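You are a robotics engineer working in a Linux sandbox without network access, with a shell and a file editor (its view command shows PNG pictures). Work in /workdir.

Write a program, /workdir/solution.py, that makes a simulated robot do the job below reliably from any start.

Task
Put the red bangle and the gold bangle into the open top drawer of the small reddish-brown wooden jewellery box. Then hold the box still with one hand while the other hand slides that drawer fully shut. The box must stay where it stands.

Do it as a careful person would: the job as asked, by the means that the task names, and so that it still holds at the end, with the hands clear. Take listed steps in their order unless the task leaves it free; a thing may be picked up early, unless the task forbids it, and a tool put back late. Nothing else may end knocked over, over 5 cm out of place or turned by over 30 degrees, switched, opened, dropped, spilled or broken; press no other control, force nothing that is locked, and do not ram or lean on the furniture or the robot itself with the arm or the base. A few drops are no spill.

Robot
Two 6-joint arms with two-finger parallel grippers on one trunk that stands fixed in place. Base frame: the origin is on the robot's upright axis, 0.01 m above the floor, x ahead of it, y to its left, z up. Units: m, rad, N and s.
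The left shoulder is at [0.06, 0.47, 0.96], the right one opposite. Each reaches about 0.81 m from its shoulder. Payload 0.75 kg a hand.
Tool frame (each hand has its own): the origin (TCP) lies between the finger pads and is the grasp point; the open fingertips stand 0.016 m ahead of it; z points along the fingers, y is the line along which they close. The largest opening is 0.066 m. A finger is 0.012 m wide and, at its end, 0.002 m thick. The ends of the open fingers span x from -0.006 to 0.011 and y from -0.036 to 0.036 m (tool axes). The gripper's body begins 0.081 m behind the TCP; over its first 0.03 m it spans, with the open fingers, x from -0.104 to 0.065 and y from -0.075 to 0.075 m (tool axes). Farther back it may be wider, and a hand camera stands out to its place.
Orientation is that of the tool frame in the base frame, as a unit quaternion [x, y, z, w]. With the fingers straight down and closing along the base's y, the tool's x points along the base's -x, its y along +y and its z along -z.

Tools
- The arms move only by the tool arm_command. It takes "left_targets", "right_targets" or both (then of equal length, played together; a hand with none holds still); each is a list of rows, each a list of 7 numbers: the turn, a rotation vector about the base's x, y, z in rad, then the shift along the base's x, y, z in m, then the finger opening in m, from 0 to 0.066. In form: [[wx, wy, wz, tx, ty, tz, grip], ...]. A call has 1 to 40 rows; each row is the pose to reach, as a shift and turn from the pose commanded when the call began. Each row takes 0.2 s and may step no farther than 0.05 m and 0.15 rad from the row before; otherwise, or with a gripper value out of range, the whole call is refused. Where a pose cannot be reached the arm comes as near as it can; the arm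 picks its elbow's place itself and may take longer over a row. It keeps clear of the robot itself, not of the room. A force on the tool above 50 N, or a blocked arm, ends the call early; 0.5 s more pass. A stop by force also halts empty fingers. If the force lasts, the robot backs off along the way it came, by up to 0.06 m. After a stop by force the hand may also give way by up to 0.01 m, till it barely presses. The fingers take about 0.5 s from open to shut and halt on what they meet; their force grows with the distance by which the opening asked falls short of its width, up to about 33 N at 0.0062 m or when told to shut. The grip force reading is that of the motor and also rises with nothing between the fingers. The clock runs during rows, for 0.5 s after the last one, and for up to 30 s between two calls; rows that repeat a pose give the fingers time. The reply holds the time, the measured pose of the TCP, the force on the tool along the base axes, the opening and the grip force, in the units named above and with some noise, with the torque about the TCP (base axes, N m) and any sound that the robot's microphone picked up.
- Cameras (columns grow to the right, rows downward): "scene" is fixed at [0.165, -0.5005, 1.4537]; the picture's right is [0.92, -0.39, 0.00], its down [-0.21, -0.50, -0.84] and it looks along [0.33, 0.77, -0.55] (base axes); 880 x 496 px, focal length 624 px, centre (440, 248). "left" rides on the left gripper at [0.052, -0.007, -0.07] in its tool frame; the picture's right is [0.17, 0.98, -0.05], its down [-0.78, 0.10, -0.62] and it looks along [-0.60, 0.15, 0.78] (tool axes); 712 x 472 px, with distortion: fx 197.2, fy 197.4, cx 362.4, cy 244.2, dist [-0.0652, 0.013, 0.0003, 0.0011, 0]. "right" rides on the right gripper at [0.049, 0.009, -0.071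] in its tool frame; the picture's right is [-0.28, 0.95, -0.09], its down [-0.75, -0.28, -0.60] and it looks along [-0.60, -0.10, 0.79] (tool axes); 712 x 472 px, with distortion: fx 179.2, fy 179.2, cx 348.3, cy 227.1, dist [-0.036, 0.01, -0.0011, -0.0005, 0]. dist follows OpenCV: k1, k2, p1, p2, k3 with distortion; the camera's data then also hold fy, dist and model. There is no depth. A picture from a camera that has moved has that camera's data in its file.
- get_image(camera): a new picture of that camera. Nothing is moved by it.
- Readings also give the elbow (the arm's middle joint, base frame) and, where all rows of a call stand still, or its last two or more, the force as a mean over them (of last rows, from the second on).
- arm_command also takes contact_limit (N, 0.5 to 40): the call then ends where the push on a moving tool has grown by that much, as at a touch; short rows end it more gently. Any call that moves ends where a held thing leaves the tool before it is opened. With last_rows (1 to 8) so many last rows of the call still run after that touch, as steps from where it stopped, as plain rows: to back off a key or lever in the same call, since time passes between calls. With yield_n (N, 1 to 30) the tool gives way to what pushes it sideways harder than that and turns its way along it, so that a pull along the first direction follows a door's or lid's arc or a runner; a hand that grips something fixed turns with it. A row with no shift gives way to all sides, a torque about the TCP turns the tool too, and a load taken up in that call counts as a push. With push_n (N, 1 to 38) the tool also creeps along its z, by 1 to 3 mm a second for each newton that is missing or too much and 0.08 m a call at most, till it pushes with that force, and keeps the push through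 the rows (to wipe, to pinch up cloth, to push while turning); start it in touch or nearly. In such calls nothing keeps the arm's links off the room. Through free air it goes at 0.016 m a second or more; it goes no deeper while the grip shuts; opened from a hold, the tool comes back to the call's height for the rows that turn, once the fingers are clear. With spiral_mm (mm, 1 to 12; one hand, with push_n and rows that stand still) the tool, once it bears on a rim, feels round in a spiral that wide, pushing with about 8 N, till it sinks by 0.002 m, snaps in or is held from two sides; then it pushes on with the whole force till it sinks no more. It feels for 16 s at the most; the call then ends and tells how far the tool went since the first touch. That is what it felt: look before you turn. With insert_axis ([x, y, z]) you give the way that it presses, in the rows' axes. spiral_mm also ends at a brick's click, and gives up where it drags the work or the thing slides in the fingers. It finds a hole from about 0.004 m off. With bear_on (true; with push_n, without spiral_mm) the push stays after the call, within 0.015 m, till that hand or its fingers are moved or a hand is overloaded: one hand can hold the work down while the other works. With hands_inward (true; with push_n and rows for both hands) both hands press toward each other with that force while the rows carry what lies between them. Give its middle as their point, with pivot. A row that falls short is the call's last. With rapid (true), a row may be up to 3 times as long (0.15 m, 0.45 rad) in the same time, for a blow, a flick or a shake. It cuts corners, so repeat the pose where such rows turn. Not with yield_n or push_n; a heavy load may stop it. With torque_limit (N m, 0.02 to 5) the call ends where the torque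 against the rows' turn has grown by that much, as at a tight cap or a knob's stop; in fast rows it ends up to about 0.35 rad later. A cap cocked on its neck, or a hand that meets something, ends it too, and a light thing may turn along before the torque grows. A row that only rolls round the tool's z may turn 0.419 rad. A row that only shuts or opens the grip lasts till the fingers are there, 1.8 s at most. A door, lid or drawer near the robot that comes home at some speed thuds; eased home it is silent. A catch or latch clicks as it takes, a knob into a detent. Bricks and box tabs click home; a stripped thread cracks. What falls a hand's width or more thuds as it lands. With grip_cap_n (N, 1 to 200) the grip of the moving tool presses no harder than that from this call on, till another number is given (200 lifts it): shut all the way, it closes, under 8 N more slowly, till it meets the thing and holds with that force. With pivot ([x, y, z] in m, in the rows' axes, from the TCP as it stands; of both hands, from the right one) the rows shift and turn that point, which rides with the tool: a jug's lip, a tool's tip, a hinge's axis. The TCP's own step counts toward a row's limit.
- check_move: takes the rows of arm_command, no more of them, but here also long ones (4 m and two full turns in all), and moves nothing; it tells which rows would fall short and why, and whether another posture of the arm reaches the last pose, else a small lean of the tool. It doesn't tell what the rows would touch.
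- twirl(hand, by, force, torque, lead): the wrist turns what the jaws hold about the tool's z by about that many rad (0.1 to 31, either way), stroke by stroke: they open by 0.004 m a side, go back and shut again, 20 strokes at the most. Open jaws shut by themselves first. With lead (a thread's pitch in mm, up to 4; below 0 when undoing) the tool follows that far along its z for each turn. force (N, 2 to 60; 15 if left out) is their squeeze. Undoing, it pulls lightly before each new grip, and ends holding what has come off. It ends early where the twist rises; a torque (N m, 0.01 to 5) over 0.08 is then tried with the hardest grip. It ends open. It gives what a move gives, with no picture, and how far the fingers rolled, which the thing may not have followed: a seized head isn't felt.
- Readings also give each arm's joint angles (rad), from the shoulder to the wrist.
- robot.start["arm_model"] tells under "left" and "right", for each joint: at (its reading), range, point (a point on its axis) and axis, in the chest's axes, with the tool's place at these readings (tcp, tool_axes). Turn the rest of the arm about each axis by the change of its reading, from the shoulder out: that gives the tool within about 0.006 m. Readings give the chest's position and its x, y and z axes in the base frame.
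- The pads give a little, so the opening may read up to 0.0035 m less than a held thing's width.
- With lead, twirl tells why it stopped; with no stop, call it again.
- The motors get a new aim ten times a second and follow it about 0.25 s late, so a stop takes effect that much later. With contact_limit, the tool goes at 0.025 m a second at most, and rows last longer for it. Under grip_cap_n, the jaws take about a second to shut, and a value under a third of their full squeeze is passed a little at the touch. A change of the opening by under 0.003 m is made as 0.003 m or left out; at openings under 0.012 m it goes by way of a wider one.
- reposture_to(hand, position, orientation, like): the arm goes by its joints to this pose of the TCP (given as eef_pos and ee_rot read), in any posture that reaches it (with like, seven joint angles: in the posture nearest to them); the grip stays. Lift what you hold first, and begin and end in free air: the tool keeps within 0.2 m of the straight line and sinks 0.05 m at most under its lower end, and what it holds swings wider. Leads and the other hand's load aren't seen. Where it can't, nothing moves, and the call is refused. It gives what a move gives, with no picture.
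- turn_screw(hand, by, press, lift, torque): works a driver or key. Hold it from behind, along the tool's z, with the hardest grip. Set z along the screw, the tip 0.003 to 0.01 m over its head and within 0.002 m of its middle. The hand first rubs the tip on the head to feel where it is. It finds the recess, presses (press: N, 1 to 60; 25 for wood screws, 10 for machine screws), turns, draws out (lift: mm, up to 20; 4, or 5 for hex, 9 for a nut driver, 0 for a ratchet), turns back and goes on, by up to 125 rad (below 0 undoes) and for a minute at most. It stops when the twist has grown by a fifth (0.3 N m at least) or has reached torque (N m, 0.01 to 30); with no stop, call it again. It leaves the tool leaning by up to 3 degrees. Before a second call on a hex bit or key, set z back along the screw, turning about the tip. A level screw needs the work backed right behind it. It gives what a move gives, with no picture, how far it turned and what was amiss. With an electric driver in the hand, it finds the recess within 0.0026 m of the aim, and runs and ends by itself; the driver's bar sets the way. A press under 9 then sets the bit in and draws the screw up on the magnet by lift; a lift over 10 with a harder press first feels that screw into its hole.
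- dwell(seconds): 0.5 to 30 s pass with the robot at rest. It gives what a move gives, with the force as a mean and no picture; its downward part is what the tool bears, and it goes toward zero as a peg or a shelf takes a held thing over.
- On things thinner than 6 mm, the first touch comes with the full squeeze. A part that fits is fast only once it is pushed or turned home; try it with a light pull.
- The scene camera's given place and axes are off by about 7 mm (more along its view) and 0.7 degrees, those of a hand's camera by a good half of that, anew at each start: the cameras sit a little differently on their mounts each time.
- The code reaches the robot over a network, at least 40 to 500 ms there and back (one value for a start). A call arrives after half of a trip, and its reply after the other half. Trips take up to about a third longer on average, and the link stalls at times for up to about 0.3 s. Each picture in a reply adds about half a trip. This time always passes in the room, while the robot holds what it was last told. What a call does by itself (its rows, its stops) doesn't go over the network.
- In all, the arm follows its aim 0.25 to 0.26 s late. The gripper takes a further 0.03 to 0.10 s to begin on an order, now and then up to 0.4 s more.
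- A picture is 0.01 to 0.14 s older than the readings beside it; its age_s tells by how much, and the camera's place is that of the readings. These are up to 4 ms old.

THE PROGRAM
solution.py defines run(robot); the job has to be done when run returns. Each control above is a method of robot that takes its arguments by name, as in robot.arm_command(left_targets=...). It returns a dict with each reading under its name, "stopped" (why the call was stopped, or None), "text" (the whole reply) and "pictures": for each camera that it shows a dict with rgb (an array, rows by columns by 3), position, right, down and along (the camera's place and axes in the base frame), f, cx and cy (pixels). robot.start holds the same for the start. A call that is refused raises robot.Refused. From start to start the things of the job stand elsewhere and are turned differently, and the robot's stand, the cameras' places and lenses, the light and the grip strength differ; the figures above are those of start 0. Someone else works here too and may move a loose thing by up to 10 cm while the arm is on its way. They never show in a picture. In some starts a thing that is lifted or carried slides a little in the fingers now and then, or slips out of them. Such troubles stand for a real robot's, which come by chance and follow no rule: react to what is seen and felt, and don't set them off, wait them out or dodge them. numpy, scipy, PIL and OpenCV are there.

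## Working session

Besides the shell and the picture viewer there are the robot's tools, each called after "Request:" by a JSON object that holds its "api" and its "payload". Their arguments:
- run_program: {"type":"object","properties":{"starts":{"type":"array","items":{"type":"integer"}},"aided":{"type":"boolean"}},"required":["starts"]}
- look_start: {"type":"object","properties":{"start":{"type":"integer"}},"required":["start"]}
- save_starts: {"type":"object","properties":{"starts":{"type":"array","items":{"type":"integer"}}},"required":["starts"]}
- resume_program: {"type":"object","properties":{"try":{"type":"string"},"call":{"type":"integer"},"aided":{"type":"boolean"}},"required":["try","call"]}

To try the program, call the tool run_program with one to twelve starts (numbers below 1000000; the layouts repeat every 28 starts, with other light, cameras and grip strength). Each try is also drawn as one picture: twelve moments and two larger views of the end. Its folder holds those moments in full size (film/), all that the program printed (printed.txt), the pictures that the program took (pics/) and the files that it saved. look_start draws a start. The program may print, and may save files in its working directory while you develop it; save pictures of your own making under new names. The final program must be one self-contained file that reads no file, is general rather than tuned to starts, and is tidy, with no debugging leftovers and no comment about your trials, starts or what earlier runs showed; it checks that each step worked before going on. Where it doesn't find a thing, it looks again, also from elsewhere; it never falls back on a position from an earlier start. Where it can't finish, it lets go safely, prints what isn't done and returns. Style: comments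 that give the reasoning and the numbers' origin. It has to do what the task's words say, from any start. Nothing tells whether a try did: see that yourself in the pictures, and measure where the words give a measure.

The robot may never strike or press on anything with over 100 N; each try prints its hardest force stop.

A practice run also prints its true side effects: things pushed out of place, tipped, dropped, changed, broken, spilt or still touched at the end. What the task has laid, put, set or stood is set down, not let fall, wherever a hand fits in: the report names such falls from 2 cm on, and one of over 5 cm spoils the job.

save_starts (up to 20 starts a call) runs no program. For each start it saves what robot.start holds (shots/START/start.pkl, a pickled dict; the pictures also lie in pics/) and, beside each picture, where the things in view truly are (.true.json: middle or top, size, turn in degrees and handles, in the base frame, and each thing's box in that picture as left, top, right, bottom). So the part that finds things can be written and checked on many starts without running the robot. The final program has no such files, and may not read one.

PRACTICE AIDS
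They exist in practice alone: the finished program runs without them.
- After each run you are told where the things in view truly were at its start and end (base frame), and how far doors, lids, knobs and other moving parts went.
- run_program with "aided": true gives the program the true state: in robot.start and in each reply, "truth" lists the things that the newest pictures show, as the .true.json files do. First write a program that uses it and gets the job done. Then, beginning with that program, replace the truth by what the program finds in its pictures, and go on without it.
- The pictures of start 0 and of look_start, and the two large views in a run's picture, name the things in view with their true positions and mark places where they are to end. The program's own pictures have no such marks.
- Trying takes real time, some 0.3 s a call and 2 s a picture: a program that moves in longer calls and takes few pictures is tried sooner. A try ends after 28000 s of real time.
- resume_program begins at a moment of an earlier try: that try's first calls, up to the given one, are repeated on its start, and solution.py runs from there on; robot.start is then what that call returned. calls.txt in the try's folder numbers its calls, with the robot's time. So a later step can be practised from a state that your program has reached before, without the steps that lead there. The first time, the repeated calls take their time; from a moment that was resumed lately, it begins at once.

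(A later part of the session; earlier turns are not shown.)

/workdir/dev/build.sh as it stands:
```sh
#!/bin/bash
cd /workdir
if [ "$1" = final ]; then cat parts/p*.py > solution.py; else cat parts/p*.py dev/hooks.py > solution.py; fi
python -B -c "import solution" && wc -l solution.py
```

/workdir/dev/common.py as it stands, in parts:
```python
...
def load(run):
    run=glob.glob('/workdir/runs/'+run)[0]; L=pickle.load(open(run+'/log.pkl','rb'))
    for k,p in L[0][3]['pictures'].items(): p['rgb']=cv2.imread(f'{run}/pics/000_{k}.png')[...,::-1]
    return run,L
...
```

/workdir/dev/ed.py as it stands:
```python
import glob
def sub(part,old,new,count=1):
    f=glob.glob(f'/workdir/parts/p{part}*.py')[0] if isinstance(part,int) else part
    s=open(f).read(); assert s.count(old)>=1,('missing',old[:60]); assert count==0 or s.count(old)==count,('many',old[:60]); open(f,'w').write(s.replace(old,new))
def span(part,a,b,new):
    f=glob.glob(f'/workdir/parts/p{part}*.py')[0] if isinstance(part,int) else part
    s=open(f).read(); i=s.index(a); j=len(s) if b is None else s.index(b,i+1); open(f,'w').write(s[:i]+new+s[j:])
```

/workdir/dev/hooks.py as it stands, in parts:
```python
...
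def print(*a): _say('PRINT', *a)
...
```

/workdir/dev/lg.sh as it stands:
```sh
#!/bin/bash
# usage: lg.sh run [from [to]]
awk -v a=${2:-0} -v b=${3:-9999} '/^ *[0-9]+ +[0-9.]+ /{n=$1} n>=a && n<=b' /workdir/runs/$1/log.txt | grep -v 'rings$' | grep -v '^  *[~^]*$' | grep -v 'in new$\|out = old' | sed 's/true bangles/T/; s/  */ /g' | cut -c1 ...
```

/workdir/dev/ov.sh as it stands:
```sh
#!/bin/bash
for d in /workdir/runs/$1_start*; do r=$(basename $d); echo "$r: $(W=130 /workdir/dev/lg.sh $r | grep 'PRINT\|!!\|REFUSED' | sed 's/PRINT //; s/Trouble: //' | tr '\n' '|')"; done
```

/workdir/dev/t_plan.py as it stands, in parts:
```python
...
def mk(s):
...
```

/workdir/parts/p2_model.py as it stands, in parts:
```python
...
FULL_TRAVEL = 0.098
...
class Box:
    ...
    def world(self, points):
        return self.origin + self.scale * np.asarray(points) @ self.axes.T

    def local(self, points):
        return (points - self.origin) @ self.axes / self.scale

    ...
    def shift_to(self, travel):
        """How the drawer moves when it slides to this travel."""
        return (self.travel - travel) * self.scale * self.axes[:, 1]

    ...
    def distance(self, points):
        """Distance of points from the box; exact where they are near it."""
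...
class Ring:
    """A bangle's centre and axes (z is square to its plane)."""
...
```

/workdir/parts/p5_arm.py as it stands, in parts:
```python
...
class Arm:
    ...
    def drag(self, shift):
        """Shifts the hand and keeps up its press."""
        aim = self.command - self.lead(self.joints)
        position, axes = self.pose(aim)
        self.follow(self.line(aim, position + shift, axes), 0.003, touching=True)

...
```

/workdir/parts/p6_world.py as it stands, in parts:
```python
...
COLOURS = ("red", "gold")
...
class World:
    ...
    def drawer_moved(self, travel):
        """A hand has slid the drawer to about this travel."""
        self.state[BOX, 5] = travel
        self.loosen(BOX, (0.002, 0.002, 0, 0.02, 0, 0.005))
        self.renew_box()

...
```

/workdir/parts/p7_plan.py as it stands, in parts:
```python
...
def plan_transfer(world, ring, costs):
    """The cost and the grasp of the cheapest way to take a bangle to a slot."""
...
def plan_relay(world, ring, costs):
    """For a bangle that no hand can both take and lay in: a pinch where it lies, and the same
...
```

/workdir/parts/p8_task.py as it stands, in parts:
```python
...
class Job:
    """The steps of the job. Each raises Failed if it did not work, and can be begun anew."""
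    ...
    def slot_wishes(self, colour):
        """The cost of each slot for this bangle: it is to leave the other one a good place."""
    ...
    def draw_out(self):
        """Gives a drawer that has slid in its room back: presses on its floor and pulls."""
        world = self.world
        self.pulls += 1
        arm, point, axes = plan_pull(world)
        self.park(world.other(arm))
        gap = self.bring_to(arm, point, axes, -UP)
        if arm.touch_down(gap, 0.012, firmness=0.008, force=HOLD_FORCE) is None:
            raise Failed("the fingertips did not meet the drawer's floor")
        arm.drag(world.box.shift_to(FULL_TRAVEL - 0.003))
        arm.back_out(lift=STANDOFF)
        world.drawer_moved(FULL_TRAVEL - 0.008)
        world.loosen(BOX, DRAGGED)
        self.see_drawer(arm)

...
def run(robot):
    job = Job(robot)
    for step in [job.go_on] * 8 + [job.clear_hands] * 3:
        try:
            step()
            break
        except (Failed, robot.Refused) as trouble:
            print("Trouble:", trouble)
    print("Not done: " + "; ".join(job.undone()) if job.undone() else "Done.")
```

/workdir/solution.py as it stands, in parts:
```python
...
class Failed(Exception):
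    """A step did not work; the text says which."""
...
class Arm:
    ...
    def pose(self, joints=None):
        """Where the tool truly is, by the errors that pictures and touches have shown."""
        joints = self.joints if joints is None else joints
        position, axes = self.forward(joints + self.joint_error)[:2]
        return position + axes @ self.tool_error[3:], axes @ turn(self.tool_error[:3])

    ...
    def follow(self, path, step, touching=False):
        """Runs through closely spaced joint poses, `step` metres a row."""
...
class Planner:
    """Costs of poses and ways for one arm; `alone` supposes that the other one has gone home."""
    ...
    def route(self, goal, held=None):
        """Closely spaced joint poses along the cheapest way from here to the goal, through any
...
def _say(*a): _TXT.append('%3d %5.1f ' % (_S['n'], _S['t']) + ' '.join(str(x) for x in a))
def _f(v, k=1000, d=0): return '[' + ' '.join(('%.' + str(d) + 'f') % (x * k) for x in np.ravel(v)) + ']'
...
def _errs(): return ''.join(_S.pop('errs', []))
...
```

Request:
{"api": "run_program", "payload": {"starts": [61,67,63,73,74,72], "aided": true}}

```text
start 61: the program ran to its end; ended at 299 s after 176 calls; force stops 0; side effects: none; picture: runs/019_start61/film.png
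truly, at the start (base frame, m): bangle middle [0.325, 0.112, 0.829], turned 76.0 degrees; jewels drawer4 top [0.543, -0.081, 0.983], turned -43.0 degrees; bangle middle [0.606, -0.238, 0.829], turned 110.0 degrees; jewelry chest middle [0.617, -0.003, 0.928], turned -43.0 degrees; jewelry chest top drawer middle [0.53, -0.095, 0.99], slid to 0.1046 (shut 0.0, open 0.105); finger ring middle [0.547, -0.137, 0.986], turned -40.0 degrees
truly, at the end (base frame, m): bangle middle [0.599, 0.04, 0.987], turned 41.0 degrees; bangle middle [0.655, -0.025, 0.987], turned 117.0 degrees; jewelry chest middle [0.617, -0.003, 0.928], turned -43.0 degrees; jewelry chest top drawer middle [0.602, -0.019, 0.99], slid to 0.0 (shut 0.0, open 0.105)
truly, parts that move: jewelry chest top drawer slides from 0 (shut) to 105 (open) mm: 104.6 at the start, -0 to 104.6 on the way, 0 at the end; jewelry chest third drawer slides from 0 (shut) to 105 (open) mm: 0 at the start, 0 to 0 on the way, 0 at the end; jewelry chest second drawer slides from 0 (shut) to 105 (open) mm: 0 at the start, 0 to 0 on the way, 0 at the end; jewelry chest bottom drawer slides from 0 (shut) to 105 (open) mm: 0 at the start, 0 to 0 on the way, 0 at the end; bureau top left drawer slides from 0 (shut) to 339 (open) mm: 0 at the start, 0 to 0 on the way, 0 at the end; bureau top centre drawer slides from 0 (shut) to 339 (open) mm: 0 at the start, 0 to 0 on the way, 0 at the end

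start 67: the program ran to its end; ended at 229 s after 163 calls; force stops 0; side effects: none; picture: runs/019_start67/film.png
truly, at the start (base frame, m): bangle middle [0.391, -0.092, 0.773], turned 54.0 degrees; jewels drawer4 top [0.367, -0.313, 0.915], turned -83.0 degrees; bangle middle [0.446, -0.532, 0.773], turned 118.0 degrees; jewelry chest middle [0.466, -0.301, 0.864], turned -83.0 degrees; jewelry chest top drawer middle [0.349, -0.315, 0.922], slid to 0.0973 (shut 0.0, open 0.097); finger ring middle [0.336, -0.356, 0.918], turned -80.0 degrees; finger ring middle [0.325, -0.309, 0.918], turned -84.0 degrees; finger ring middle [0.319, -0.263, 0.918], turned -83.0 degrees; jewelry chest third drawer middle [0.446, -0.304, 0.879], slid to 0.0 (shut 0.0, open 0.097); jewelry chest second drawer middle [0.446, -0.304, 0.837], slid to 0.0 (shut 0.0, open 0.097); jewelry chest bottom drawer middle [0.446, -0.304, 0.795], slid to 0.0 (shut 0.0, open 0.097)
truly, at the end (base frame, m): bangle middle [0.486, -0.334, 0.919], turned 134.0 degrees; jewelry chest middle [0.466, -0.301, 0.864], turned -83.0 degrees; jewelry chest top drawer middle [0.446, -0.303, 0.922], slid to 0.0 (shut 0.0, open 0.097); jewelry chest third drawer middle [0.446, -0.303, 0.879], slid to 0.0 (shut 0.0, open 0.097)
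truly, parts that move: jewelry chest top drawer slides from 0 (shut) to 97 (open) mm: 97.3 at the start, -0 to 97.3 on the way, 0 at the end; jewelry chest third drawer slides from 0 (shut) to 97 (open) mm: 0 at the start, 0 to 0 on the way, 0 at the end; jewelry chest second drawer slides from 0 (shut) to 97 (open) mm: 0 at the start, 0 to 0 on the way, 0 at the end; jewelry chest bottom drawer slides from 0 (shut) to 97 (open) mm: 0 at the start, 0 to 0 on the way, 0 at the end; bureau top left drawer slides from 0 (shut) to 315 (open) mm: 0 at the start, 0 to 0 on the way, 0 at the end; bureau middle left drawer slides from 0 (shut) to 315 (open) mm: 0 at the start, 0 to 0 on the way, 0 at the end; bureau top centre drawer slides from 0 (shut) to 315 (open) mm: 0 at the start, 0 to 0 on the way, 0 at the end; bureau middle centre drawer slides from 0 (shut) to 315 (open) mm: 0 at the start, 0 to 0 on the way, 0 at the end

start 63: the program ran to its end; ended at 247 s after 166 calls; force stops 0; side effects: none; picture: runs/019_start63/film.png
truly, at the start (base frame, m): bangle middle [0.354, 0.121, 0.748], turned -89.0 degrees; jewels drawer4 top [0.546, -0.057, 0.888], turned 1.0 degrees; bangle middle [0.592, -0.198, 0.748], turned 11.0 degrees; jewelry chest middle [0.544, 0.037, 0.838], turned 1.0 degrees; jewelry chest top drawer middle [0.546, -0.074, 0.895], slid to 0.0916 (shut 0.0, open 0.096); finger ring middle [0.538, -0.097, 0.891], turned 0.0 degrees; jewelry chest third drawer middle [0.545, 0.017, 0.853], slid to 0.0 (shut 0.0, open 0.096); finger ring middle [0.585, -0.091, 0.891], turned 4.0 degrees; jewelry chest second drawer middle [0.545, 0.017, 0.812], slid to 0.0 (shut 0.0, open 0.096); alarm clock middle [0.537, 0.187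, 0.816], turned -84.0 degrees; jewelry chest bottom drawer middle [0.545, 0.017, 0.77], slid to 0.0 (shut 0.0, open 0.096)
truly, at the end (base frame, m): jewels drawer4 top [0.545, 0.035, 0.888], turned 1.0 degrees; jewelry chest middle [0.545, 0.038, 0.838], turned 1.0 degrees; jewelry chest top drawer middle [0.546, 0.018, 0.895], slid to 0.0 (shut 0.0, open 0.096)
truly, parts that move: jewelry chest top drawer slides from 0 (shut) to 96 (open) mm: 91.6 at the start, -0 to 91.6 on the way, 0 at the end; jewelry chest third drawer slides from 0 (shut) to 96 (open) mm: 0 at the start, 0 to 0 on the way, 0 at the end; jewelry chest second drawer slides from 0 (shut) to 96 (open) mm: 0 at the start, 0 to 0 on the way, 0 at the end; jewelry chest bottom drawer slides from 0 (shut) to 96 (open) mm: 0 at the start, 0 to 0 on the way, 0 at the end; bureau top left drawer slides from 0 (shut) to 310 (open) mm: 0 at the start, 0 to 0 on the way, 0 at the end; bureau middle left drawer slides from 0 (shut) to 310 (open) mm: 0 at the start, 0 to 0 on the way, 0 at the end; bureau top centre drawer slides from 0 (shut) to 310 (open) mm: 0 at the start, 0 to 0 on the way, 0 at the end; bureau middle centre drawer slides from 0 (shut) to 310 (open) mm: 0 at the start, 0 to 0 on the way, 0 at the end

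start 73: the program ran to its end; ended at 270 s after 176 calls; force stops 0; side effects: none; picture: runs/019_start73/film.png
truly, at the start (base frame, m): bangle middle [0.566, 0.197, 0.865], turned 19.0 degrees; jewels drawer4 top [0.438, 0.022, 1.025], turned -123.0 degrees; bangle middle [0.504, -0.276, 0.865], turned 16.0 degrees; jewelry chest middle [0.53, -0.039, 0.968], turned -123.0 degrees; jewelry chest top drawer middle [0.422, 0.033, 1.033], slid to 0.1068 (shut 0.0, open 0.109); finger ring middle [0.433, 0.1, 1.028], turned -123.0 degrees; finger ring middle [0.406, 0.055, 1.028], turned -124.0 degrees
truly, at the end (base frame, m): bangle middle [0.57, -0.008, 1.029], turned 22.0 degrees; bangle middle [0.521, -0.084, 1.029], turned 8.0 degrees; jewelry chest middle [0.53, -0.039, 0.968], turned -123.0 degrees; jewelry chest top drawer middle [0.511, -0.026, 1.033], slid to 0.0 (shut 0.0, open 0.109)
truly, parts that move: jewelry chest top drawer slides from 0 (shut) to 109 (open) mm: 106.8 at the start, -0 to 106.8 on the way, 0 at the end; jewelry chest third drawer slides from 0 (shut) to 109 (open) mm: 0 at the start, 0 to 0 on the way, 0 at the end; jewelry chest second drawer slides from 0 (shut) to 109 (open) mm: 0 at the start, 0 to 0 on the way, 0 at the end; jewelry chest bottom drawer slides from 0 (shut) to 109 (open) mm: 0 at the start, 0 to 0 on the way, 0 at the end; bureau top left drawer slides from 0 (shut) to 353 (open) mm: 0 at the start, 0 to 0 on the way, 0 at the end; bureau top centre drawer slides from 0 (shut) to 353 (open) mm: 0 at the start, 0 to 0 on the way, 0 at the end

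start 74: the program ran to its end; ended at 266 s after 169 calls; force stops 0; side effects: none; picture: runs/019_start74/film.png
truly, at the start (base frame, m): bangle middle [0.548, 0.145, 0.845], turned 94.0 degrees; jewels drawer4 top [0.514, -0.117, 1.001], turned -100.0 degrees; bangle middle [0.446, -0.24, 0.845], turned -117.0 degrees; jewelry chest middle [0.619, -0.135, 0.945], turned -100.0 degrees; jewelry chest top drawer middle [0.495, -0.114, 1.008], slid to 0.104 (shut 0.0, open 0.106); finger ring middle [0.469, -0.152, 1.004], turned -97.0 degrees; television middle [0.641, -0.702, 1.091], turned -95.0 degrees; finger ring middle [0.472, -0.1, 1.004], turned -101.0 degrees
truly, at the end (base frame, m): bangle middle [0.635, -0.089, 1.005], turned 58.0 degrees; bangle middle [0.626, -0.177, 1.005], turned -142.0 degrees; jewelry chest middle [0.619, -0.135, 0.945], turned -100.0 degrees; jewelry chest top drawer middle [0.598, -0.131, 1.008], slid to 0.0 (shut 0.0, open 0.106)
truly, parts that move: jewelry chest top drawer slides from 0 (shut) to 106 (open) mm: 104 at the start, -0 to 104 on the way, 0 at the end; jewelry chest third drawer slides from 0 (shut) to 106 (open) mm: 0 at the start, 0 to 0 on the way, 0 at the end; jewelry chest second drawer slides from 0 (shut) to 106 (open) mm: 0 at the start, 0 to 0 on the way, 0 at the end; jewelry chest bottom drawer slides from 0 (shut) to 106 (open) mm: 0 at the start, 0 to 0 on the way, 0 at the end; bureau top left drawer slides from 0 (shut) to 344 (open) mm: 0 at the start, 0 to 0 on the way, 0 at the end; bureau top centre drawer slides from 0 (shut) to 344 (open) mm: 0 at the start, 0 to 0 on the way, 0 at the end

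start 72: the program ran to its end; ended at 274 s after 169 calls; force stops 0; side effects: none; picture: runs/019_start72/film.png
truly, at the start (base frame, m): bangle middle [0.526, 0.144, 0.835], turned 86.0 degrees; jewels drawer4 top [0.508, -0.083, 0.991], turned -98.0 degrees; bangle middle [0.491, -0.264, 0.835], turned 161.0 degrees; jewelry chest middle [0.617, -0.098, 0.935], turned -98.0 degrees; jewelry chest top drawer middle [0.489, -0.08, 0.999], slid to 0.107 (shut 0.0, open 0.107); finger ring middle [0.464, -0.12, 0.994], turned -95.0 degrees
truly, at the end (base frame, m): bangle middle [0.636, -0.056, 0.996], turned 85.0 degrees; bangle middle [0.626, -0.142, 0.996], turned 37.0 degrees; jewelry chest middle [0.618, -0.098, 0.935], turned -98.0 degrees; jewelry chest top drawer middle [0.595, -0.095, 0.999], slid to 0.0 (shut 0.0, open 0.107)
truly, parts that move: jewelry chest top drawer slides from 0 (shut) to 107 (open) mm: 107 at the start, -0 to 107 on the way, 0 at the end; jewelry chest third drawer slides from 0 (shut) to 107 (open) mm: 0 at the start, 0 to 0 on the way, 0 at the end; jewelry chest second drawer slides from 0 (shut) to 107 (open) mm: 0 at the start, 0 to 0 on the way, 0 at the end; jewelry chest bottom drawer slides from 0 (shut) to 107 (open) mm: 0 at the start, 0 to 0 on the way, 0 at the end; bureau top left drawer slides from 0 (shut) to 346 (open) mm: 0 at the start, 0 to 0 on the way, 0 at the end; bureau top centre drawer slides from 0 (shut) to 346 (open) mm: 0 at the start, 0 to 0 on the way, 0 at the end
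```

```bash
cd /workdir && dev/ov.sh 019; cat > /tmp/tr.py <<'E'
import glob,pickle,os,sys
for d in sorted(glob.glob('/workdir/runs/'+sys.argv[1])):
    L=pickle.load(open(d+'/log.pkl','rb')); ev=[]
    for l in open(d+'/log.txt'):
        if 'FORCED' in l or '== draw' in l or '== shut' in l or ' lay ' in l: ev.append((int(l.split()[0])+.5,l.split()[2 if '==' not in l else 3].upper()))
    n0=ev[0][0]
    ev+=[(n,'%.0f/%.0f%s'%(r['state'][0,5]*1e3,r['tb'][5]*1e3,'' if r['ok'] else '?')) for n,k,_,r in L if k=='view' and n>n0 and r['fit'][3]]
    print(os.path.basename(d),*[e[1] for e in sorted(ev)])
E
python /tmp/tr.py '019*'
```

```text
019_start61: 176 299.1 Done.|
019_start63: 166 246.8 Done.|
019_start67: 163 228.8 Done.|
019_start72: 169 274.4 Done.|
019_start73: 176 269.5 Done.|
019_start74: 169 266.4 Done.|
019_start61 LAY 95/97 95/97? FORCED 74/74 DRAW_OUT 74/74 88/91 88/91? 88/91? 88/91 LAY 88/88 88/88 SHUT_DRAWER 88/88 88/88? 1/0
019_start63 LAY 93/92 101/92 FORCED 72/71 DRAW_OUT 71/71 94/93 94/93 LAY 93/92 92/92 SHUT_DRAWER 92/92 91/92 1/0
019_start67 LAY 97/91 97/91? FORCED 79/78 DRAW_OUT 79/78 86/87 86/87 86/87 LAY 86/86 87/86 SHUT_DRAWER 86/86 87/86 1/0
019_start72 LAY 97/98 97/98 FORCED 77/78 DRAW_OUT 77/78 92/91 91/91 LAY 91/91 90/91 SHUT_DRAWER 90/91 90/91 4/0
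019_start73 LAY 95/96 98/96 FORCED 72/72 DRAW_OUT 72/72 91/93 91/93? 91/93? 91/93 91/93 LAY 91/93 93/93 SHUT_DRAWER 92/93 93/93 -1/0
019_start74 LAY 93/95 87/95 FORCED 82/82 DRAW_OUT 83/82 91/91 91/91 LAY 91/88 87/88 SHUT_DRAWER 87/88 87/88 -1/0
```

```bash
cd /workdir && python - <<'E'
import sys; sys.path.insert(0,'dev')
from ed import *
sub(8,"arm.drag(world.box.shift_to(FULL_TRAVEL - 0.003))","arm.drag(world.box.shift_to(FULL_TRAVEL))")
sub(8,"world.drawer_moved(FULL_TRAVEL - 0.008)","world.drawer_moved(FULL_TRAVEL - 0.005)  # the soft arm falls short by about this much")
E
dev/build.sh; cat dev/t_plan.py dev/t_moved.py; OMP_NUM_THREADS=1 python dev/t_moved.py '01[5-9]*' | tail
```

```text
2041 solution.py
from common import *
class Fake:
    def __init__(s,d): s.start=d
def setq(arm,q): arm.readings[arm.hand+'_joint angles']=list(np.insert((q-arm.zero)*arm.signs,2,0))
def mk(s):
    d=pickle.load(open(f'/workdir/shots/{s}/start.pkl','rb')); T=truth(s); tb=truebox(T)
    w=World(Fake(d)); w.state[0]=tb; w.box=Box(tb)
    bs=sorted(T['bangles'],key=lambda q:-q[1])
    w.bangles={c:Ring(np.array([*b[:2],tb[2]+TUBE_RADIUS*tb[4]])) for c,b in zip(COLOURS,bs)}
    w.lain=list(w.bangles.values())
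    loc=w.box.local(np.c_[CELLS.reshape(-1,2),np.zeros(w.bare.size)]); w.bare=((loc[:,1]<.03)&(abs(loc[:,0])<.4)).reshape(PLAN_SHAPE)
    for a in w.arms.values(): setq(a,a.home)
    return w
tl=lambda R:np.degrees(np.arccos(-R[2,2]))*np.sign(-R[2,0]+1e-9)
def dur(a,path):
    p,R=a.forward(path)[:2]; return .2*np.maximum(norm(np.diff(p,axis=0))/.025,norm(turn_of(R[1:]@np.swapaxes(R[:-1],1,2)))/.12).sum()
def clear(P,path,held=None):
    pts,rad,_=P.body(P.arm,path[::5],P.arm.grip); d=(P.box.distance(pts)-rad).min()
    if held: d=min(d,P.box.distance(placed(*P.arm.pose(path[::5]),held.points(P.box.scale))).min()-.004)
    return d*1e3
def rt(w,a,q0,q1,held=None):
    setq(a,q0); P=Planner(w,a)
    try: path=P.route(q1,held); out='%.0fs/%.0f'%(dur(a,path),clear(P,path,held))
    except Failed: out='NOWAY'
    setq(a,a.home); return out
if __name__=='__main__':
  for s in (range(int(sys.argv[1]),int(sys.argv[2])) if len(sys.argv)==3 else map(int,sys.argv[1].split(','))):
    w=mk(s); line='%2d'%s; t0=time.time()
    J=Job.__new__(Job); J.world=w
    for c in COLOURS:
        wish=J.slot_wishes(c); cost,g=plan_transfer(w,w.bangles[c],wish); line+=' |'
        if g is None:
            cost,g,e=plan_relay(w,w.bangles[c],wish)
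            if g is None: line+=' NONE'; continue
            a=g.arm; w.bangles[c]=Ring(e.position+e.axes@e.held.centre); w.lain.append(w.bangles[c])
            line+=' relay %s%s %s'%(a.hand[0],(w.box.local(w.bangles[c].centre)[:2]*1e3).round(),rt(w,a,a.solve(g.position+g.way_out,g.axes),a.solve(e.position+e.way_out,e.axes),g.held))
            cost,g=plan_transfer(w,w.bangles[c],wish)
        a=g.arm; q=a.solve(g.position+g.way_out,g.axes); p=Planner(w,a).best_set_down(g.held,wish,q); slot=w.box.local(p[1][-1]+p[2]@g.held.centre)[::2]; q2=a.solve(p[1][0],p[2])
        a.grip=PINCH_OPEN; r1=rt(w,a,a.home,q); a.grip=0
        line+=' %s %.0f,%.0f g%.1f t%.0f%s p%.1f t%.0f %s %s'%(a.hand[0],*slot*1e3,g.cost,tl(g.axes),'s'*bool(g.way_out[2]<.04),p[0],tl(p[2]),r1,rt(w,a,q,q2,g.held))
        w.bangles[c]=Ring(w.box.world((slot[0],-.08,.15)))
    try:
        H,Q=plan_closing(w); line+=' | hold %s %s t%.0f push %s t%.0f'%(H[0].hand[0],H[1][:2],tl(H[2]),Q[1][0],tl(Q[2]))
    except Failed as e: line+=' | noclose'
    print(line,'%.0fs'%(time.time()-t0),flush=True)
from common import *
for run in sorted(sum([glob.glob('/workdir/runs/'+a) for a in sys.argv[1:]],[])):
    L=pickle.load(open(run+'/log.pkl','rb')); T0=L[0][3].get('truth') or []; seen=set()
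    z0=min([t['centre'][2] for t in T0 if t['name']=='bangle']+[9]); dirty=False
    for n,kind,k,r in L:
        if r.get('stopped') : dirty=True
        for t in r.get('truth') or []:
            if t['name'] in('alarm clock','jewelry chest','television') or t['name']=='bangle' and abs(t['centre'][2]-z0)<.003:
                d=min([norm(np.array(t['centre'])-u['centre']) for u in T0 if u['name']==t['name']]+[9])
                if .015<d<9 and t['name'] not in seen: seen.add(t['name']); print(os.path.basename(run),n,t['name'],'%.0f'%(d*1e3),'after stop'*dirty)
016_start31 72 bangle 37 after stop
016_start47 43 bangle 15 
016_start54 66 bangle 15 Traceback (most recent call last):
  File "/workdir/dev/t_moved.py", line 3, in <module>
    L=pickle.load(open(run+'/log.pkl','rb')); T0=L[0][3].get('truth') or []; seen=set()
                  ~~~~^^^^^^^^^^^^^^^^^^^^^
FileNotFoundError: [Errno 2] No such file or directory: '/workdir/runs/018_start44/log.pkl'
```

```bash
cd /workdir && cat > dev/t_disp.py <<'E'
from t_plan import *
for s in range(int(sys.argv[1]),int(sys.argv[2])):
    rg=np.random.default_rng(s); line='%2d'%s
    for c in COLOURS:
        for k in range(3):
            w=mk(s); J=Job.__new__(Job); J.world=w
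            while True:
                a=rg.uniform(0,6.283); p=w.bangles[c].centre+rg.uniform(.04,.1)*np.array([np.cos(a),np.sin(a),0])
                if w.box.distance(p[None])[0]>.045 and p[0]>.25: break
            w.bangles[c]=Ring(p); w.lain.append(w.bangles[c])
            if c=='gold': w.bangles['red']=Ring(w.box.world((rg.choice([-.039,.039]),-.085,.15)))
            wish=J.slot_wishes(c); cost,g=plan_transfer(w,w.bangles[c],wish); tag=''
            if g is None: cost,g,e=plan_relay(w,w.bangles[c],wish); tag='R'
            line+=' %s%.0f'%(tag,cost)+(str((w.box.local(p)[:2]*1e3).round())+str(p[:2].round(2)) if cost>22 else '')
        line+=' |'
    print(line,flush=True)
E
cd dev; (OMP_NUM_THREADS=1 timeout 560 python t_disp.py 0 14 > /tmp/d1.txt 2>&1 &); sleep 2; OMP_NUM_THREADS=1 timeout 560 python t_disp.py 14 28 > /tmp/d2.txt 2>&1; sleep 10; cat /tmp/d1.txt /tmp/d2.txt
```

```text
 0 14 14 13 | 9 R100[ 186. -101.][ 0.67 -0.01] 9 |
 1 26[-225. -134.][0.34 0.15] 28[-145.    6.][0.5  0.23] 26[-202.  -47.][0.41 0.21] | R11 R100[ 256. -155.][ 0.78 -0.15] R18 |
 2 7 14 6 | 2 2 2 |
 3 21 16 21 | 7 3 2 |
 4 10 8 8 | 5 6 3 |
 5 4 4 4 | 5 2 7 |
 6 5 5 5 | 8 3 2 |
 7 6 6 R6 | 4 2 3 |
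 8 8 8 8 | 4 4 8 |
 9 6 7 6 | 3 5 3 |
10 6 4 4 | 1 2 1 |
11 3 3 3 | 2 2 2 |
12 7 7 7 | 2 2 2 |
13 12 21 12 | 4 8 10 |
14 16 15 14 | 7 10 R100[  75. -127.][ 0.65 -0.02] |
15 4 4 5 | 2 2 1 |
16 8 9 10 | 2 2 2 |
17 6 6 5 | 3 8 7 |
18 17 17 16 | 2 2 3 |
19 4 4 4 | 2 2 2 |
20 13 13 13 | 8 10 10 |
21 7 5 R100[-158.   52.][ 0.6 -0.1] | 9 8 2 |
22 18 18 23[ -49. -145.][0.49 0.01] | 13 14 11 |
23 11 12 12 | 12 6 10 |
24 11 4 4 | 2 9 2 |
25 8 7 9 | 1 2 1 |
26 9 10 11 | 2 R100[  23. -124.][ 0.49 -0.07] 4 |
27 5 5 7 | 5 2 12 |
```

```bash
cd /workdir && cat > dev/force_drop.py <<'E'
# dev only: lets each bangle go once, at a random point of its carry
_tv = Job.travel
def _tv2(j, arm, goal, held=None):
    if held and j.carried not in _S.setdefault('dropped', []):
        _S['dropped'].append(j.carried)
        path = Planner(j.world, arm).route(goal, held)
        share = np.random.default_rng(int(_S['t'] * 10)).uniform(.35, 1)
        arm.follow(path[:int(len(path) * share)], .025)
        p, R = arm.pose(); _errs(); _say('FORCED DROP', '%.2f' % share, _f(j.world.box.local(p + R @ held.centre)))
        j.world.robot.arm_command(**{arm.hand + '_targets': [[0] * 6 + [.016]]})
        arm.readings.update(j.world.robot.arm_command(**{arm.hand + '_targets': [[0] * 7]}))
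        raise Failed('slipped')
    _tv(j, arm, goal, held)
Job.travel = _tv2
E
dev/build.sh; cat dev/force_drop.py >> solution.py
```

```text
2041 solution.py
```

Request:
{"api": "run_program", "payload": {"starts": [56,58,60,62,64,66,68,75], "aided": true}}

```text
start 56: the program ran to its end; ended at 273 s after 190 calls; force stops 0; side effects: none; picture: runs/020_start56/film.png
truly, at the start (base frame, m): bangle middle [0.465, 0.284, 0.759], turned 166.0 degrees; jewels drawer4 top [0.517, 0.094, 0.902], turned -33.0 degrees; bangle middle [0.591, -0.025, 0.759], turned 76.0 degrees; jewelry chest middle [0.572, 0.179, 0.851], turned -33.0 degrees; jewelry chest top drawer middle [0.508, 0.08, 0.909], slid to 0.0977 (shut 0.0, open 0.098); jewelry chest third drawer middle [0.561, 0.162, 0.867], slid to 0.0 (shut 0.0, open 0.098); jewelry chest second drawer middle [0.561, 0.162, 0.824], slid to 0.0 (shut 0.0, open 0.098); alarm clock middle [0.569, 0.348, 0.828], turned -10.0 degrees; jewelry chest bottom drawer middle [0.561, 0.162, 0.782], slid to 0.0 (shut 0.0, open 0.098)
truly, at the end (base frame, m): bangle middle [0.614, 0.169, 0.906], turned 168.0 degrees; jewels drawer4 top [0.572, 0.174, 0.902], turned -32.0 degrees; bangle middle [0.54, 0.202, 0.906], turned 101.0 degrees; jewelry chest middle [0.573, 0.177, 0.851], turned -32.0 degrees; jewelry chest top drawer middle [0.562, 0.16, 0.909], slid to 0.0 (shut 0.0, open 0.098)
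truly, parts that move: jewelry chest top drawer slides from 0 (shut) to 98 (open) mm: 97.7 at the start, 0 to 97.7 on the way, 0 at the end; jewelry chest third drawer slides from 0 (shut) to 98 (open) mm: 0 at the start, 0 to 0.1 on the way, 0.1 at the end; jewelry chest second drawer slides from 0 (shut) to 98 (open) mm: 0 at the start, 0 to 0 on the way, 0 at the end; jewelry chest bottom drawer slides from 0 (shut) to 98 (open) mm: 0 at the start, 0 to 0 on the way, 0 at the end; bureau top left drawer slides from 0 (shut) to 316 (open) mm: 0 at the start, 0 to 0 on the way, 0 at the end; bureau middle left drawer slides from 0 (shut) to 316 (open) mm: 0 at the start, 0 to 0 on the way, 0 at the end; bureau top centre drawer slides from 0 (shut) to 316 (open) mm: 0 at the start, 0 to 0 on the way, 0 at the end; bureau middle centre drawer slides from 0 (shut) to 316 (open) mm: 0 at the start, 0 to 0 on the way, 0 at the end

start 58: the program ran to its end; ended at 325 s after 153 calls; force stops 0; side effects: bangle was let fall 2 cm into its place; picture: runs/020_start58/film.png
truly, at the start (base frame, m): bangle middle [0.423, 0.039, 0.76], turned -78.0 degrees; jewels drawer4 top [0.514, -0.019, 0.901], turned -32.0 degrees; bangle middle [0.618, -0.145, 0.76], turned 66.0 degrees; jewelry chest middle [0.568, 0.065, 0.851], turned -32.0 degrees; jewelry chest top drawer middle [0.505, -0.033, 0.908], slid to 0.0964 (shut 0.0, open 0.096); finger ring middle [0.485, -0.048, 0.904], turned -33.0 degrees; finger ring middle [0.528, -0.069, 0.904], turned -29.0 degrees; jewelry chest third drawer middle [0.557, 0.048, 0.866], slid to 0.0 (shut 0.0, open 0.096)
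truly, at the end (base frame, m): bangle middle [0.461, -0.004, 0.921], turned -60.0 degrees; jewels drawer4 top [0.515, -0.018, 0.901], turned -33.0 degrees; bangle middle [0.752, -0.221, 0.767], turned 91.0 degrees; jewelry chest middle [0.568, 0.065, 0.851], turned -33.0 degrees; jewelry chest top drawer middle [0.505, -0.032, 0.908], slid to 0.0961 (shut 0.0, open 0.096)
truly, parts that move: jewelry chest top drawer slides from 0 (shut) to 96 (open) mm: 96.4 at the start, 96.1 to 96.4 on the way, 96.1 at the end; jewelry chest third drawer slides from 0 (shut) to 96 (open) mm: 0 at the start, 0 to 0.1 on the way, 0.1 at the end; jewelry chest second drawer slides from 0 (shut) to 96 (open) mm: 0 at the start, 0 to 0.1 on the way, 0.1 at the end; jewelry chest bottom drawer slides from 0 (shut) to 96 (open) mm: 0 at the start, 0 to 0.2 on the way, 0.2 at the end; bureau top left drawer slides from 0 (shut) to 312 (open) mm: 0 at the start, 0 to 0 on the way, 0 at the end; bureau middle left drawer slides from 0 (shut) to 312 (open) mm: 0 at the start, 0 to 0 on the way, 0 at the end; bureau top centre drawer slides from 0 (shut) to 312 (open) mm: 0 at the start, 0 to 0 on the way, 0 at the end; bureau middle centre drawer slides from 0 (shut) to 312 (open) mm: 0 at the start, 0 to 0 on the way, 0 at the end

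start 60: the program ran to its end; ended at 200 s after 123 calls; force stops 0; side effects: bangle was let fall 3 cm into its place; bangle was let fall 4 cm into its place; picture: runs/020_start60/film.png
truly, at the start (base frame, m): bangle middle [0.553, 0.245, 0.835], turned -146.0 degrees; jewels drawer4 top [0.519, 0.018, 0.991], turned -86.0 degrees; bangle middle [0.513, -0.188, 0.835], turned 121.0 degrees; jewelry chest middle [0.626, 0.025, 0.935], turned -86.0 degrees; jewelry chest top drawer middle [0.5, 0.017, 0.998], slid to 0.104 (shut 0.0, open 0.106); television middle [0.708, -0.599, 1.081], turned -88.0 degrees
truly, at the end (base frame, m): jewelry chest middle [0.626, 0.025, 0.935], turned -86.0 degrees; jewelry chest top drawer middle [0.604, 0.024, 0.998], slid to 0.0 (shut 0.0, open 0.106)
truly, parts that move: jewelry chest top drawer slides from 0 (shut) to 106 (open) mm: 104 at the start, -0 to 104 on the way, 0 at the end; jewelry chest third drawer slides from 0 (shut) to 106 (open) mm: 0 at the start, 0 to 0 on the way, 0 at the end; jewelry chest second drawer slides from 0 (shut) to 106 (open) mm: 0 at the start, 0 to 0 on the way, 0 at the end; jewelry chest bottom drawer slides from 0 (shut) to 106 (open) mm: 0 at the start, 0 to 0 on the way, 0 at the end; bureau top left drawer slides from 0 (shut) to 344 (open) mm: 0 at the start, 0 to 0 on the way, 0 at the end; bureau top centre drawer slides from 0 (shut) to 344 (open) mm: 0 at the start, 0 to 0 on the way, 0 at the end

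start 62: the program ran to its end; ended at 490 s after 219 calls; force stops 0; side effects: bangle on the floor; picture: runs/020_start62/film.png
truly, at the start (base frame, m): bangle middle [0.285, 0.143, 0.778], turned 173.0 degrees; jewels drawer4 top [0.471, -0.117, 0.923], turned -38.0 degrees; bangle middle [0.629, -0.207, 0.778], turned 93.0 degrees; jewelry chest middle [0.533, -0.038, 0.871], turned -38.0 degrees; jewelry chest top drawer middle [0.46, -0.131, 0.93], slid to 0.0974 (shut 0.0, open 0.1); finger ring middle [0.4, -0.115, 0.926], turned -38.0 degrees; finger ring middle [0.438, -0.144, 0.926], turned -39.0 degrees; finger ring middle [0.48, -0.17, 0.926], turned -35.0 degrees; jewelry chest third drawer middle [0.52, -0.054, 0.887], slid to 0.0 (shut 0.0, open 0.1); jewelry chest second drawer middle [0.52, -0.054, 0.844], slid to 0.0 (shut 0.0, open 0.1)
truly, at the end (base frame, m): jewels drawer4 top [0.471, -0.117, 0.923], turned -38.0 degrees; bangle middle [0.629, -0.207, 0.778], turned 93.0 degrees; jewelry chest middle [0.533, -0.038, 0.871], turned -38.0 degrees; jewelry chest top drawer middle [0.46, -0.131, 0.93], slid to 0.0974 (shut 0.0, open 0.1); finger ring middle [0.4, -0.115, 0.926], turned -38.0 degrees; finger ring middle [0.438, -0.144, 0.926], turned -39.0 degrees; finger ring middle [0.48, -0.17, 0.926], turned -35.0 degrees
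truly, parts that move: jewelry chest top drawer slides from 0 (shut) to 100 (open) mm: 97.4 at the start, 97.4 to 97.4 on the way, 97.4 at the end; jewelry chest third drawer slides from 0 (shut) to 100 (open) mm: 0 at the start, 0 to 0 on the way, 0 at the end; jewelry chest second drawer slides from 0 (shut) to 100 (open) mm: 0 at the start, 0 to 0 on the way, 0 at the end; jewelry chest bottom drawer slides from 0 (shut) to 100 (open) mm: 0 at the start, 0 to 0 on the way, 0 at the end; bureau top left drawer slides from 0 (shut) to 322 (open) mm: 0 at the start, 0 to 0 on the way, 0 at the end; bureau top centre drawer slides from 0 (shut) to 322 (open) mm: 0 at the start, 0 to 0 on the way, 0 at the end

start 64: the program ran to its end; ended at 747 s after 212 calls; force stops 0; side effects: bangle was dropped, not set down; bangle was let fall 18 cm into its place; picture: runs/020_start64/film.png
truly, at the start (base frame, m): bangle middle [0.369, 0.156, 0.777], turned 64.0 degrees; jewels drawer4 top [0.548, 0.013, 0.922], turned -46.0 degrees; bangle middle [0.667, -0.157, 0.777], turned 10.0 degrees; jewelry chest middle [0.62, 0.083, 0.871], turned -46.0 degrees; jewelry chest top drawer middle [0.536, 0.001, 0.929], slid to 0.0969 (shut 0.0, open 0.099); finger ring middle [0.479, 0.024, 0.925], turned -45.0 degrees; finger ring middle [0.512, -0.009, 0.925], turned -47.0 degrees; finger ring middle [0.55, -0.04, 0.925], turned -43.0 degrees; jewelry chest third drawer middle [0.605, 0.069, 0.886], slid to 0.0 (shut 0.0, open 0.099)
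truly, at the end (base frame, m): bangle middle [0.451, 0.073, 0.777], turned 13.0 degrees; jewels drawer4 top [0.548, 0.013, 0.922], turned -46.0 degrees; bangle middle [0.667, -0.157, 0.777], turned 10.0 degrees; jewelry chest middle [0.62, 0.083, 0.871], turned -46.0 degrees; jewelry chest top drawer middle [0.536, 0.001, 0.929], slid to 0.0969 (shut 0.0, open 0.099)
truly, parts that move: jewelry chest top drawer slides from 0 (shut) to 99 (open) mm: 96.9 at the start, 96.9 to 96.9 on the way, 96.9 at the end; jewelry chest third drawer slides from 0 (shut) to 99 (open) mm: 0 at the start, 0 to 0 on the way, 0 at the end; jewelry chest second drawer slides from 0 (shut) to 99 (open) mm: 0 at the start, 0 to 0 on the way, 0 at the end; jewelry chest bottom drawer slides from 0 (shut) to 99 (open) mm: 0 at the start, 0 to 0 on the way, 0 at the end; bureau top left drawer slides from 0 (shut) to 320 (open) mm: 0 at the start, 0 to 0 on the way, 0 at the end

start 66: the program ran to its end; ended at 658 s after 268 calls; force stops 0; side effects: bangle on the floor; bangle was dropped, not set down; bangle was dropped, not set down; picture: runs/020_start66/film.png
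truly, at the start (base frame, m): bangle middle [0.351, 0.156, 0.777], turned -33.0 degrees; jewels drawer4 top [0.461, -0.076, 0.92], turned -43.0 degrees; bangle middle [0.622, -0.2, 0.777], turned -7.0 degrees; jewelry chest middle [0.53, -0.002, 0.869], turned -43.0 degrees; jewelry chest top drawer middle [0.449, -0.089, 0.927], slid to 0.0983 (shut 0.0, open 0.098); finger ring middle [0.392, -0.07, 0.923], turned -42.0 degrees; finger ring middle [0.427, -0.101, 0.923], turned -44.0 degrees; finger ring middle [0.466, -0.129, 0.923], turned -40.0 degrees; jewelry chest second drawer middle [0.516, -0.017, 0.842], slid to 0.0 (shut 0.0, open 0.098); jewelry chest bottom drawer middle [0.516, -0.017, 0.799], slid to 0.0 (shut 0.0, open 0.098)
truly, at the end (base frame, m): 
truly, parts that move: jewelry chest top drawer slides from 0 (shut) to 98 (open) mm: 98.3 at the start, 96.2 to 98.3 on the way, 96.2 at the end; jewelry chest second drawer slides from 0 (shut) to 98 (open) mm: 0 at the start, 0 to 0 on the way, 0 at the end; jewelry chest bottom drawer slides from 0 (shut) to 98 (open) mm: 0 at the start, 0 to 0 on the way, 0 at the end; bureau top left drawer slides from 0 (shut) to 318 (open) mm: 0 at the start, 0 to 0 on the way, 0 at the end; jewelry chest third drawer slides from 0 (shut) to 98 (open) mm: 0 at the start, 0 to 0 on the way, 0 at the end; bureau top centre drawer slides from 0 (shut) to 318 (open) mm: 0 at the start, 0 to 0 on the way, 0 at the end

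start 68: the program ran to its end; ended at 558 s after 269 calls; force stops 0; side effects: bangle on the floor; bangle was dropped, not set down; bangle was dropped, not set down; picture: runs/020_start68/film.png
truly, at the start (base frame, m): bangle middle [0.355, 0.182, 0.858], turned -86.0 degrees; jewels drawer4 top [0.463, -0.038, 1.016], turned -43.0 degrees; bangle middle [0.651, -0.154, 0.858], turned -106.0 degrees; jewelry chest middle [0.537, 0.042, 0.959], turned -43.0 degrees; jewelry chest top drawer middle [0.45, -0.052, 1.023], slid to 0.1057 (shut 0.0, open 0.108); alarm clock middle [0.622, 0.332, 0.934], turned -57.0 degrees
truly, at the end (base frame, m): bangle middle [0.443, 0.006, 1.02], turned -141.0 degrees; jewels drawer4 top [0.464, -0.037, 1.016], turned -43.0 degrees; bangle middle [0.911, -1.039, 0.05], turned 42.0 degrees; jewelry chest middle [0.537, 0.042, 0.959], turned -43.0 degrees; jewelry chest top drawer middle [0.451, -0.052, 1.023], slid to 0.1045 (shut 0.0, open 0.108); finger ring middle [0.426, -0.064, 1.019], turned -44.0 degrees; finger ring middle [0.469, -0.095, 1.019], turned -40.0 degrees
truly, parts that move: jewelry chest top drawer slides from 0 (shut) to 108 (open) mm: 105.7 at the start, 104.5 to 105.7 on the way, 104.5 at the end; jewelry chest third drawer slides from 0 (shut) to 108 (open) mm: 0 at the start, 0 to 0 on the way, 0 at the end; jewelry chest second drawer slides from 0 (shut) to 108 (open) mm: 0 at the start, 0 to 0 on the way, 0 at the end; jewelry chest bottom drawer slides from 0 (shut) to 108 (open) mm: 0 at the start, 0 to 0 on the way, 0 at the end; bureau top left drawer slides from 0 (shut) to 349 (open) mm: 0 at the start, 0 to 0 on the way, 0 at the end; bureau top centre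 drawer slides from 0 (shut) to 349 (open) mm: 0 at the start, 0 to 0 on the way, 0 at the end

start 75: the program ran to its end; ended at 454 s after 231 calls; force stops 0; side effects: bangle was dropped, not set down; bangle was dropped, not set down; picture: runs/020_start75/film.png
truly, at the start (base frame, m): bangle middle [0.472, -0.15, 0.748], turned 55.0 degrees; jewels drawer4 top [0.426, -0.294, 0.887], turned -93.0 degrees; bangle middle [0.448, -0.478, 0.748], turned 116.0 degrees; jewelry chest middle [0.521, -0.299, 0.837], turned -93.0 degrees; jewelry chest top drawer middle [0.409, -0.293, 0.894], slid to 0.093 (shut 0.0, open 0.095); finger ring middle [0.387, -0.284, 0.89], turned -94.0 degrees; finger ring middle [0.39, -0.331, 0.89], turned -90.0 degrees; finger ring middle [0.388, -0.238, 0.89], turned -93.0 degrees; jewelry chest second drawer middle [0.502, -0.298, 0.811], slid to 0.0 (shut 0.0, open 0.095); jewelry chest bottom drawer middle [0.502, -0.298, 0.77], slid to 0.0 (shut 0.0, open 0.095)
truly, at the end (base frame, m): bangle middle [0.539, -0.257, 0.891], turned 169.0 degrees; bangle middle [0.536, -0.337, 0.891], turned 50.0 degrees; jewelry chest middle [0.522, -0.299, 0.837], turned -93.0 degrees; jewelry chest top drawer middle [0.502, -0.298, 0.894], slid to 0.0 (shut 0.0, open 0.095); finger ring middle [0.48, -0.289, 0.89], turned -94.0 degrees
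truly, parts that move: jewelry chest top drawer slides from 0 (shut) to 95 (open) mm: 93 at the start, -0 to 93 on the way, 0 at the end; jewelry chest second drawer slides from 0 (shut) to 95 (open) mm: 0 at the start, 0 to 0 on the way, 0 at the end; jewelry chest bottom drawer slides from 0 (shut) to 95 (open) mm: 0 at the start, 0 to 0 on the way, 0 at the end; jewelry chest third drawer slides from 0 (shut) to 95 (open) mm: 0 at the start, 0 to 0 on the way, 0 at the end; bureau top left drawer slides from 0 (shut) to 307 (open) mm: 0 at the start, 0 to 0 on the way, 0 at the end; bureau top centre drawer slides from 0 (shut) to 307 (open) mm: 0 at the start, 0 to 0 on the way, 0 at the end; bureau middle centre drawer slides from 0 (shut) to 307 (open) mm: 0 at the start, 0 to 0 on the way, 0 at the end
```

```bash
cd /workdir && dev/build.sh; for d in runs/020_*; do echo $d; grep -h "FORCED\|PRINT" $d/log.txt | sed 's/PRINT //; s/Trouble: //' | awk '{n=$1; $1="";$2=""; if ($0!=p) print n,$0; p=$0}' | cut -c1-110; grep -A4 FORCED $d/log.txt | grep "view scene" | sed 's/.*true bangles/   ->/'; done
```

```text
2041 solution.py
runs/020_start56
36   FORCED DROP 0.59 [-49 -56 215]
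38   slipped
100   FORCED DROP 0.47 [128 -173 196]
102   slipped
190   Done.
   -> [-50 -57 196]t0 [124 -159 3]t0
runs/020_start58
35   FORCED DROP 0.89 [-57 -119 209]
37   slipped
65   the red bangle is nowhere in sight
146   FORCED DROP 0.77 [89 -133 200]
148   slipped
151   no hand can take the gold bangle to the drawer
153   Not done: the gold bangle is not in the drawer; the drawer is not shut
   -> [-49 -118 169]t29 [164 -152 5]t0
runs/020_start60
37   FORCED DROP 0.92 [-54 -119 192]
39   slipped
65   FORCED DROP 1.00 [38 -123 195]
67   slipped
123   Done.
   -> [-52 -122 166]t27 [187 -117 3]t0
   -> [-50 -119 165]t27 [37 -122 150]t0
runs/020_start62
34   FORCED DROP 0.77 [-141 -109 196]
36   slipped
60   the red bangle is nowhere in sight
219   Not done: the red bangle is not in the drawer; the gold bangle is not in the drawer; the drawer is not s
runs/020_start64
33   FORCED DROP 0.65 [-104 -134 198]
35   slipped
59   the hand did not get hold of the red bangle
212   Not done: the red bangle is not in the drawer; the gold bangle is not in the drawer; the drawer is not s
runs/020_start66
35   FORCED DROP 0.59 [-128 -58 212]
37   slipped
104   FORCED DROP 0.81 [102 -121 203]
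106   slipped
131   the gold bangle is nowhere in sight
268   Not done: the gold bangle is not in the drawer; the drawer is not shut
runs/020_start68
38   FORCED DROP 0.50 [-131 -62 211]
40   slipped
109   FORCED DROP 0.82 [95 -119 194]
111   slipped
137   the gold bangle is nowhere in sight
269   Not done: the gold bangle is not in the drawer; the drawer is not shut
runs/020_start75
36   FORCED DROP 0.64 [-145 -103 203]
38   slipped
117   FORCED DROP 0.47 [188 -88 193]
119   slipped
231   Done.
```

```bash
cd /workdir && W=170 dev/lg.sh 020_start64 36 48 | grep -v "fingers \["; W=150 dev/lg.sh 020_start58 37 130 | grep "rings" | grep " 1[4-7][0-9]\]" | cut -c1-110 | awk 'NR%3==1' | head -20
```

```text
 36 64.2 travel right [-0 -0 0] q [1.30 -0.20 1.44 0.00 1.90 0.00] bias [-1 5 -1 3 1 0] open 0.0
 37 64.2 view scene ok 0.74 195 boxerr [-4.8 -6.0 -0.9 0.4 -1.9 -0.7] cam [0.1 0.0 -0.4 0.4 1.4 -10.8] T [-113 -120 4]t180 [204 -128 4]t0
 37 64.2 rings [-107 -129 4] 0.97/0.85 [207 -134 4] 0.93/-0.51 [-304 173 4] 0.53/0.08 [-319 195 3] 0.43/0.17
 37 64.2 rings [29 -73 144] 0.51/0.71 [28 -107 147] 0.58/0.66 [46 -76 146] 0.44/0.61
 37 64.2 plan red left cost 2.9 up [0.60 0.00 -0.80] out [0 0 50]
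 38 74.5 travel left [-1 -0 2] q [-0.88 0.74 1.49 0.26 0.29 2.85] bias [-3 2 -2 -1 1 -2] open 0.036
 39 74.5 view left NO 0.45 23 boxerr [-4.8 -6.0 -0.9 0.4 -1.9 -0.7] cam [1.3 2.0 -5.6 -3.4 4.5 3.5] T [-113 -120 4]t180 [204 -128 4]t0
 39 74.5 rings [-105 -145 6] 0.87/0.97 [-90 -271 3] 0.47/0.34
 39 74.5 plan red right cost 1.7 up [0.60 0.00 -0.80] out [0 0 50]
 40 84.5 travel left [-2 -0 1] q [-1.31 -0.20 1.44 -0.00 1.90 -0.00] bias [0 2 -1 1 -1 -1] open 0.036
 42 91.4 travel right [0 -1 -3] q [1.11 1.14 0.73 -0.56 0.87 -2.05] bias [1 4 -4 1 4 -0] open 0.036
 43 91.4 view right NO 0.38 21 boxerr [-4.8 -6.0 -0.9 0.4 -1.9 -0.7] cam [-0.1 0.7 -2.4 -0.7 3.8 0.6] T [-113 -120 4]t180 [204 -128 4]t0 [-40 -9 24]t0
 43 91.4 rings [-111 -121 4] 0.93/0.93 [-238 171 3] 0.48/0.11 [33 -240 5] 0.46/0.48
 43 91.4 plan red left cost 2.5 up [0.60 0.00 -0.80] out [0 0 50]
 45 102.2 travel right [-1 0 2] q [1.31 -0.20 1.43 -0.00 1.91 0.00] bias [-4 2 2 2 -0 -0] open 0.036
 46 107.7 travel left [1 1 1] q [-0.86 0.73 1.51 0.24 0.28 2.89] bias [0 3 -0 -8 -4 6] open 0.036
 47 107.7 view left NO 0.45 23 boxerr [-4.8 -6.0 -0.9 0.4 -1.9 -0.7] cam [1.3 2.0 -5.6 -3.3 4.4 3.5] T [-113 -120 4]t180 [204 -128 4]t0 [-40 -9 24]t0
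 47 107.7 rings [-106 -145 5] 0.89/0.94
 47 107.7 plan red right cost 1.6 up [0.60 0.00 -0.80] out [0 0 50]
 48 117.3 travel left [-1 -2 -0] q [-1.30 -0.20 1.44 -0.01 1.90 0.01] bias [0 2 0 -4 -2 2] open 0.036
 39 66.2 rings [-50 -106 154] 0.56/1.13 [-47 -119 146] 0.43/1.29 [49 -75 144] 0.50/0.78 [46 -116 146] 0.43/1.0
 52 100.4 rings [-38 -92 153] 0.40/0.94 [-3 -112 149] 0.56/0.43 [-32 -115 157] 0.51/0.64
 62 125.7 rings [31 -106 149] 0.59/0.70 [-10 -131 149] 0.49/0.97
 69 145.0 rings [-41 -86 145] 0.68/1.21 [-43 -110 152] 0.47/1.15 [-8 -81 142] 0.50/1.19 [-41 -119 156] 0.51/1.
 84 181.9 rings [-41 -131 152] 0.69/0.70 [-5 -112 151] 0.56/0.67 [-32 -114 153] 0.54/0.61
 96 216.2 rings [-49 -106 154] 0.55/1.12 [-46 -120 146] 0.46/1.30 [49 -76 145] 0.53/0.86 [46 -112 146] 0.47/1.
104 239.8 rings [-49 -122 153] 0.41/0.97 [-52 -89 153] 0.45/0.77 [-12 -77 144] 0.51/1.06
116 266.5 rings [-56 -117 157] 0.66/1.23 [44 -112 149] 0.46/0.74
125 288.9 rings [-56 -103 152] 0.75/0.95 [-44 -116 151] 0.60/1.20 [-16 -69 145] 0.42/1.06
```

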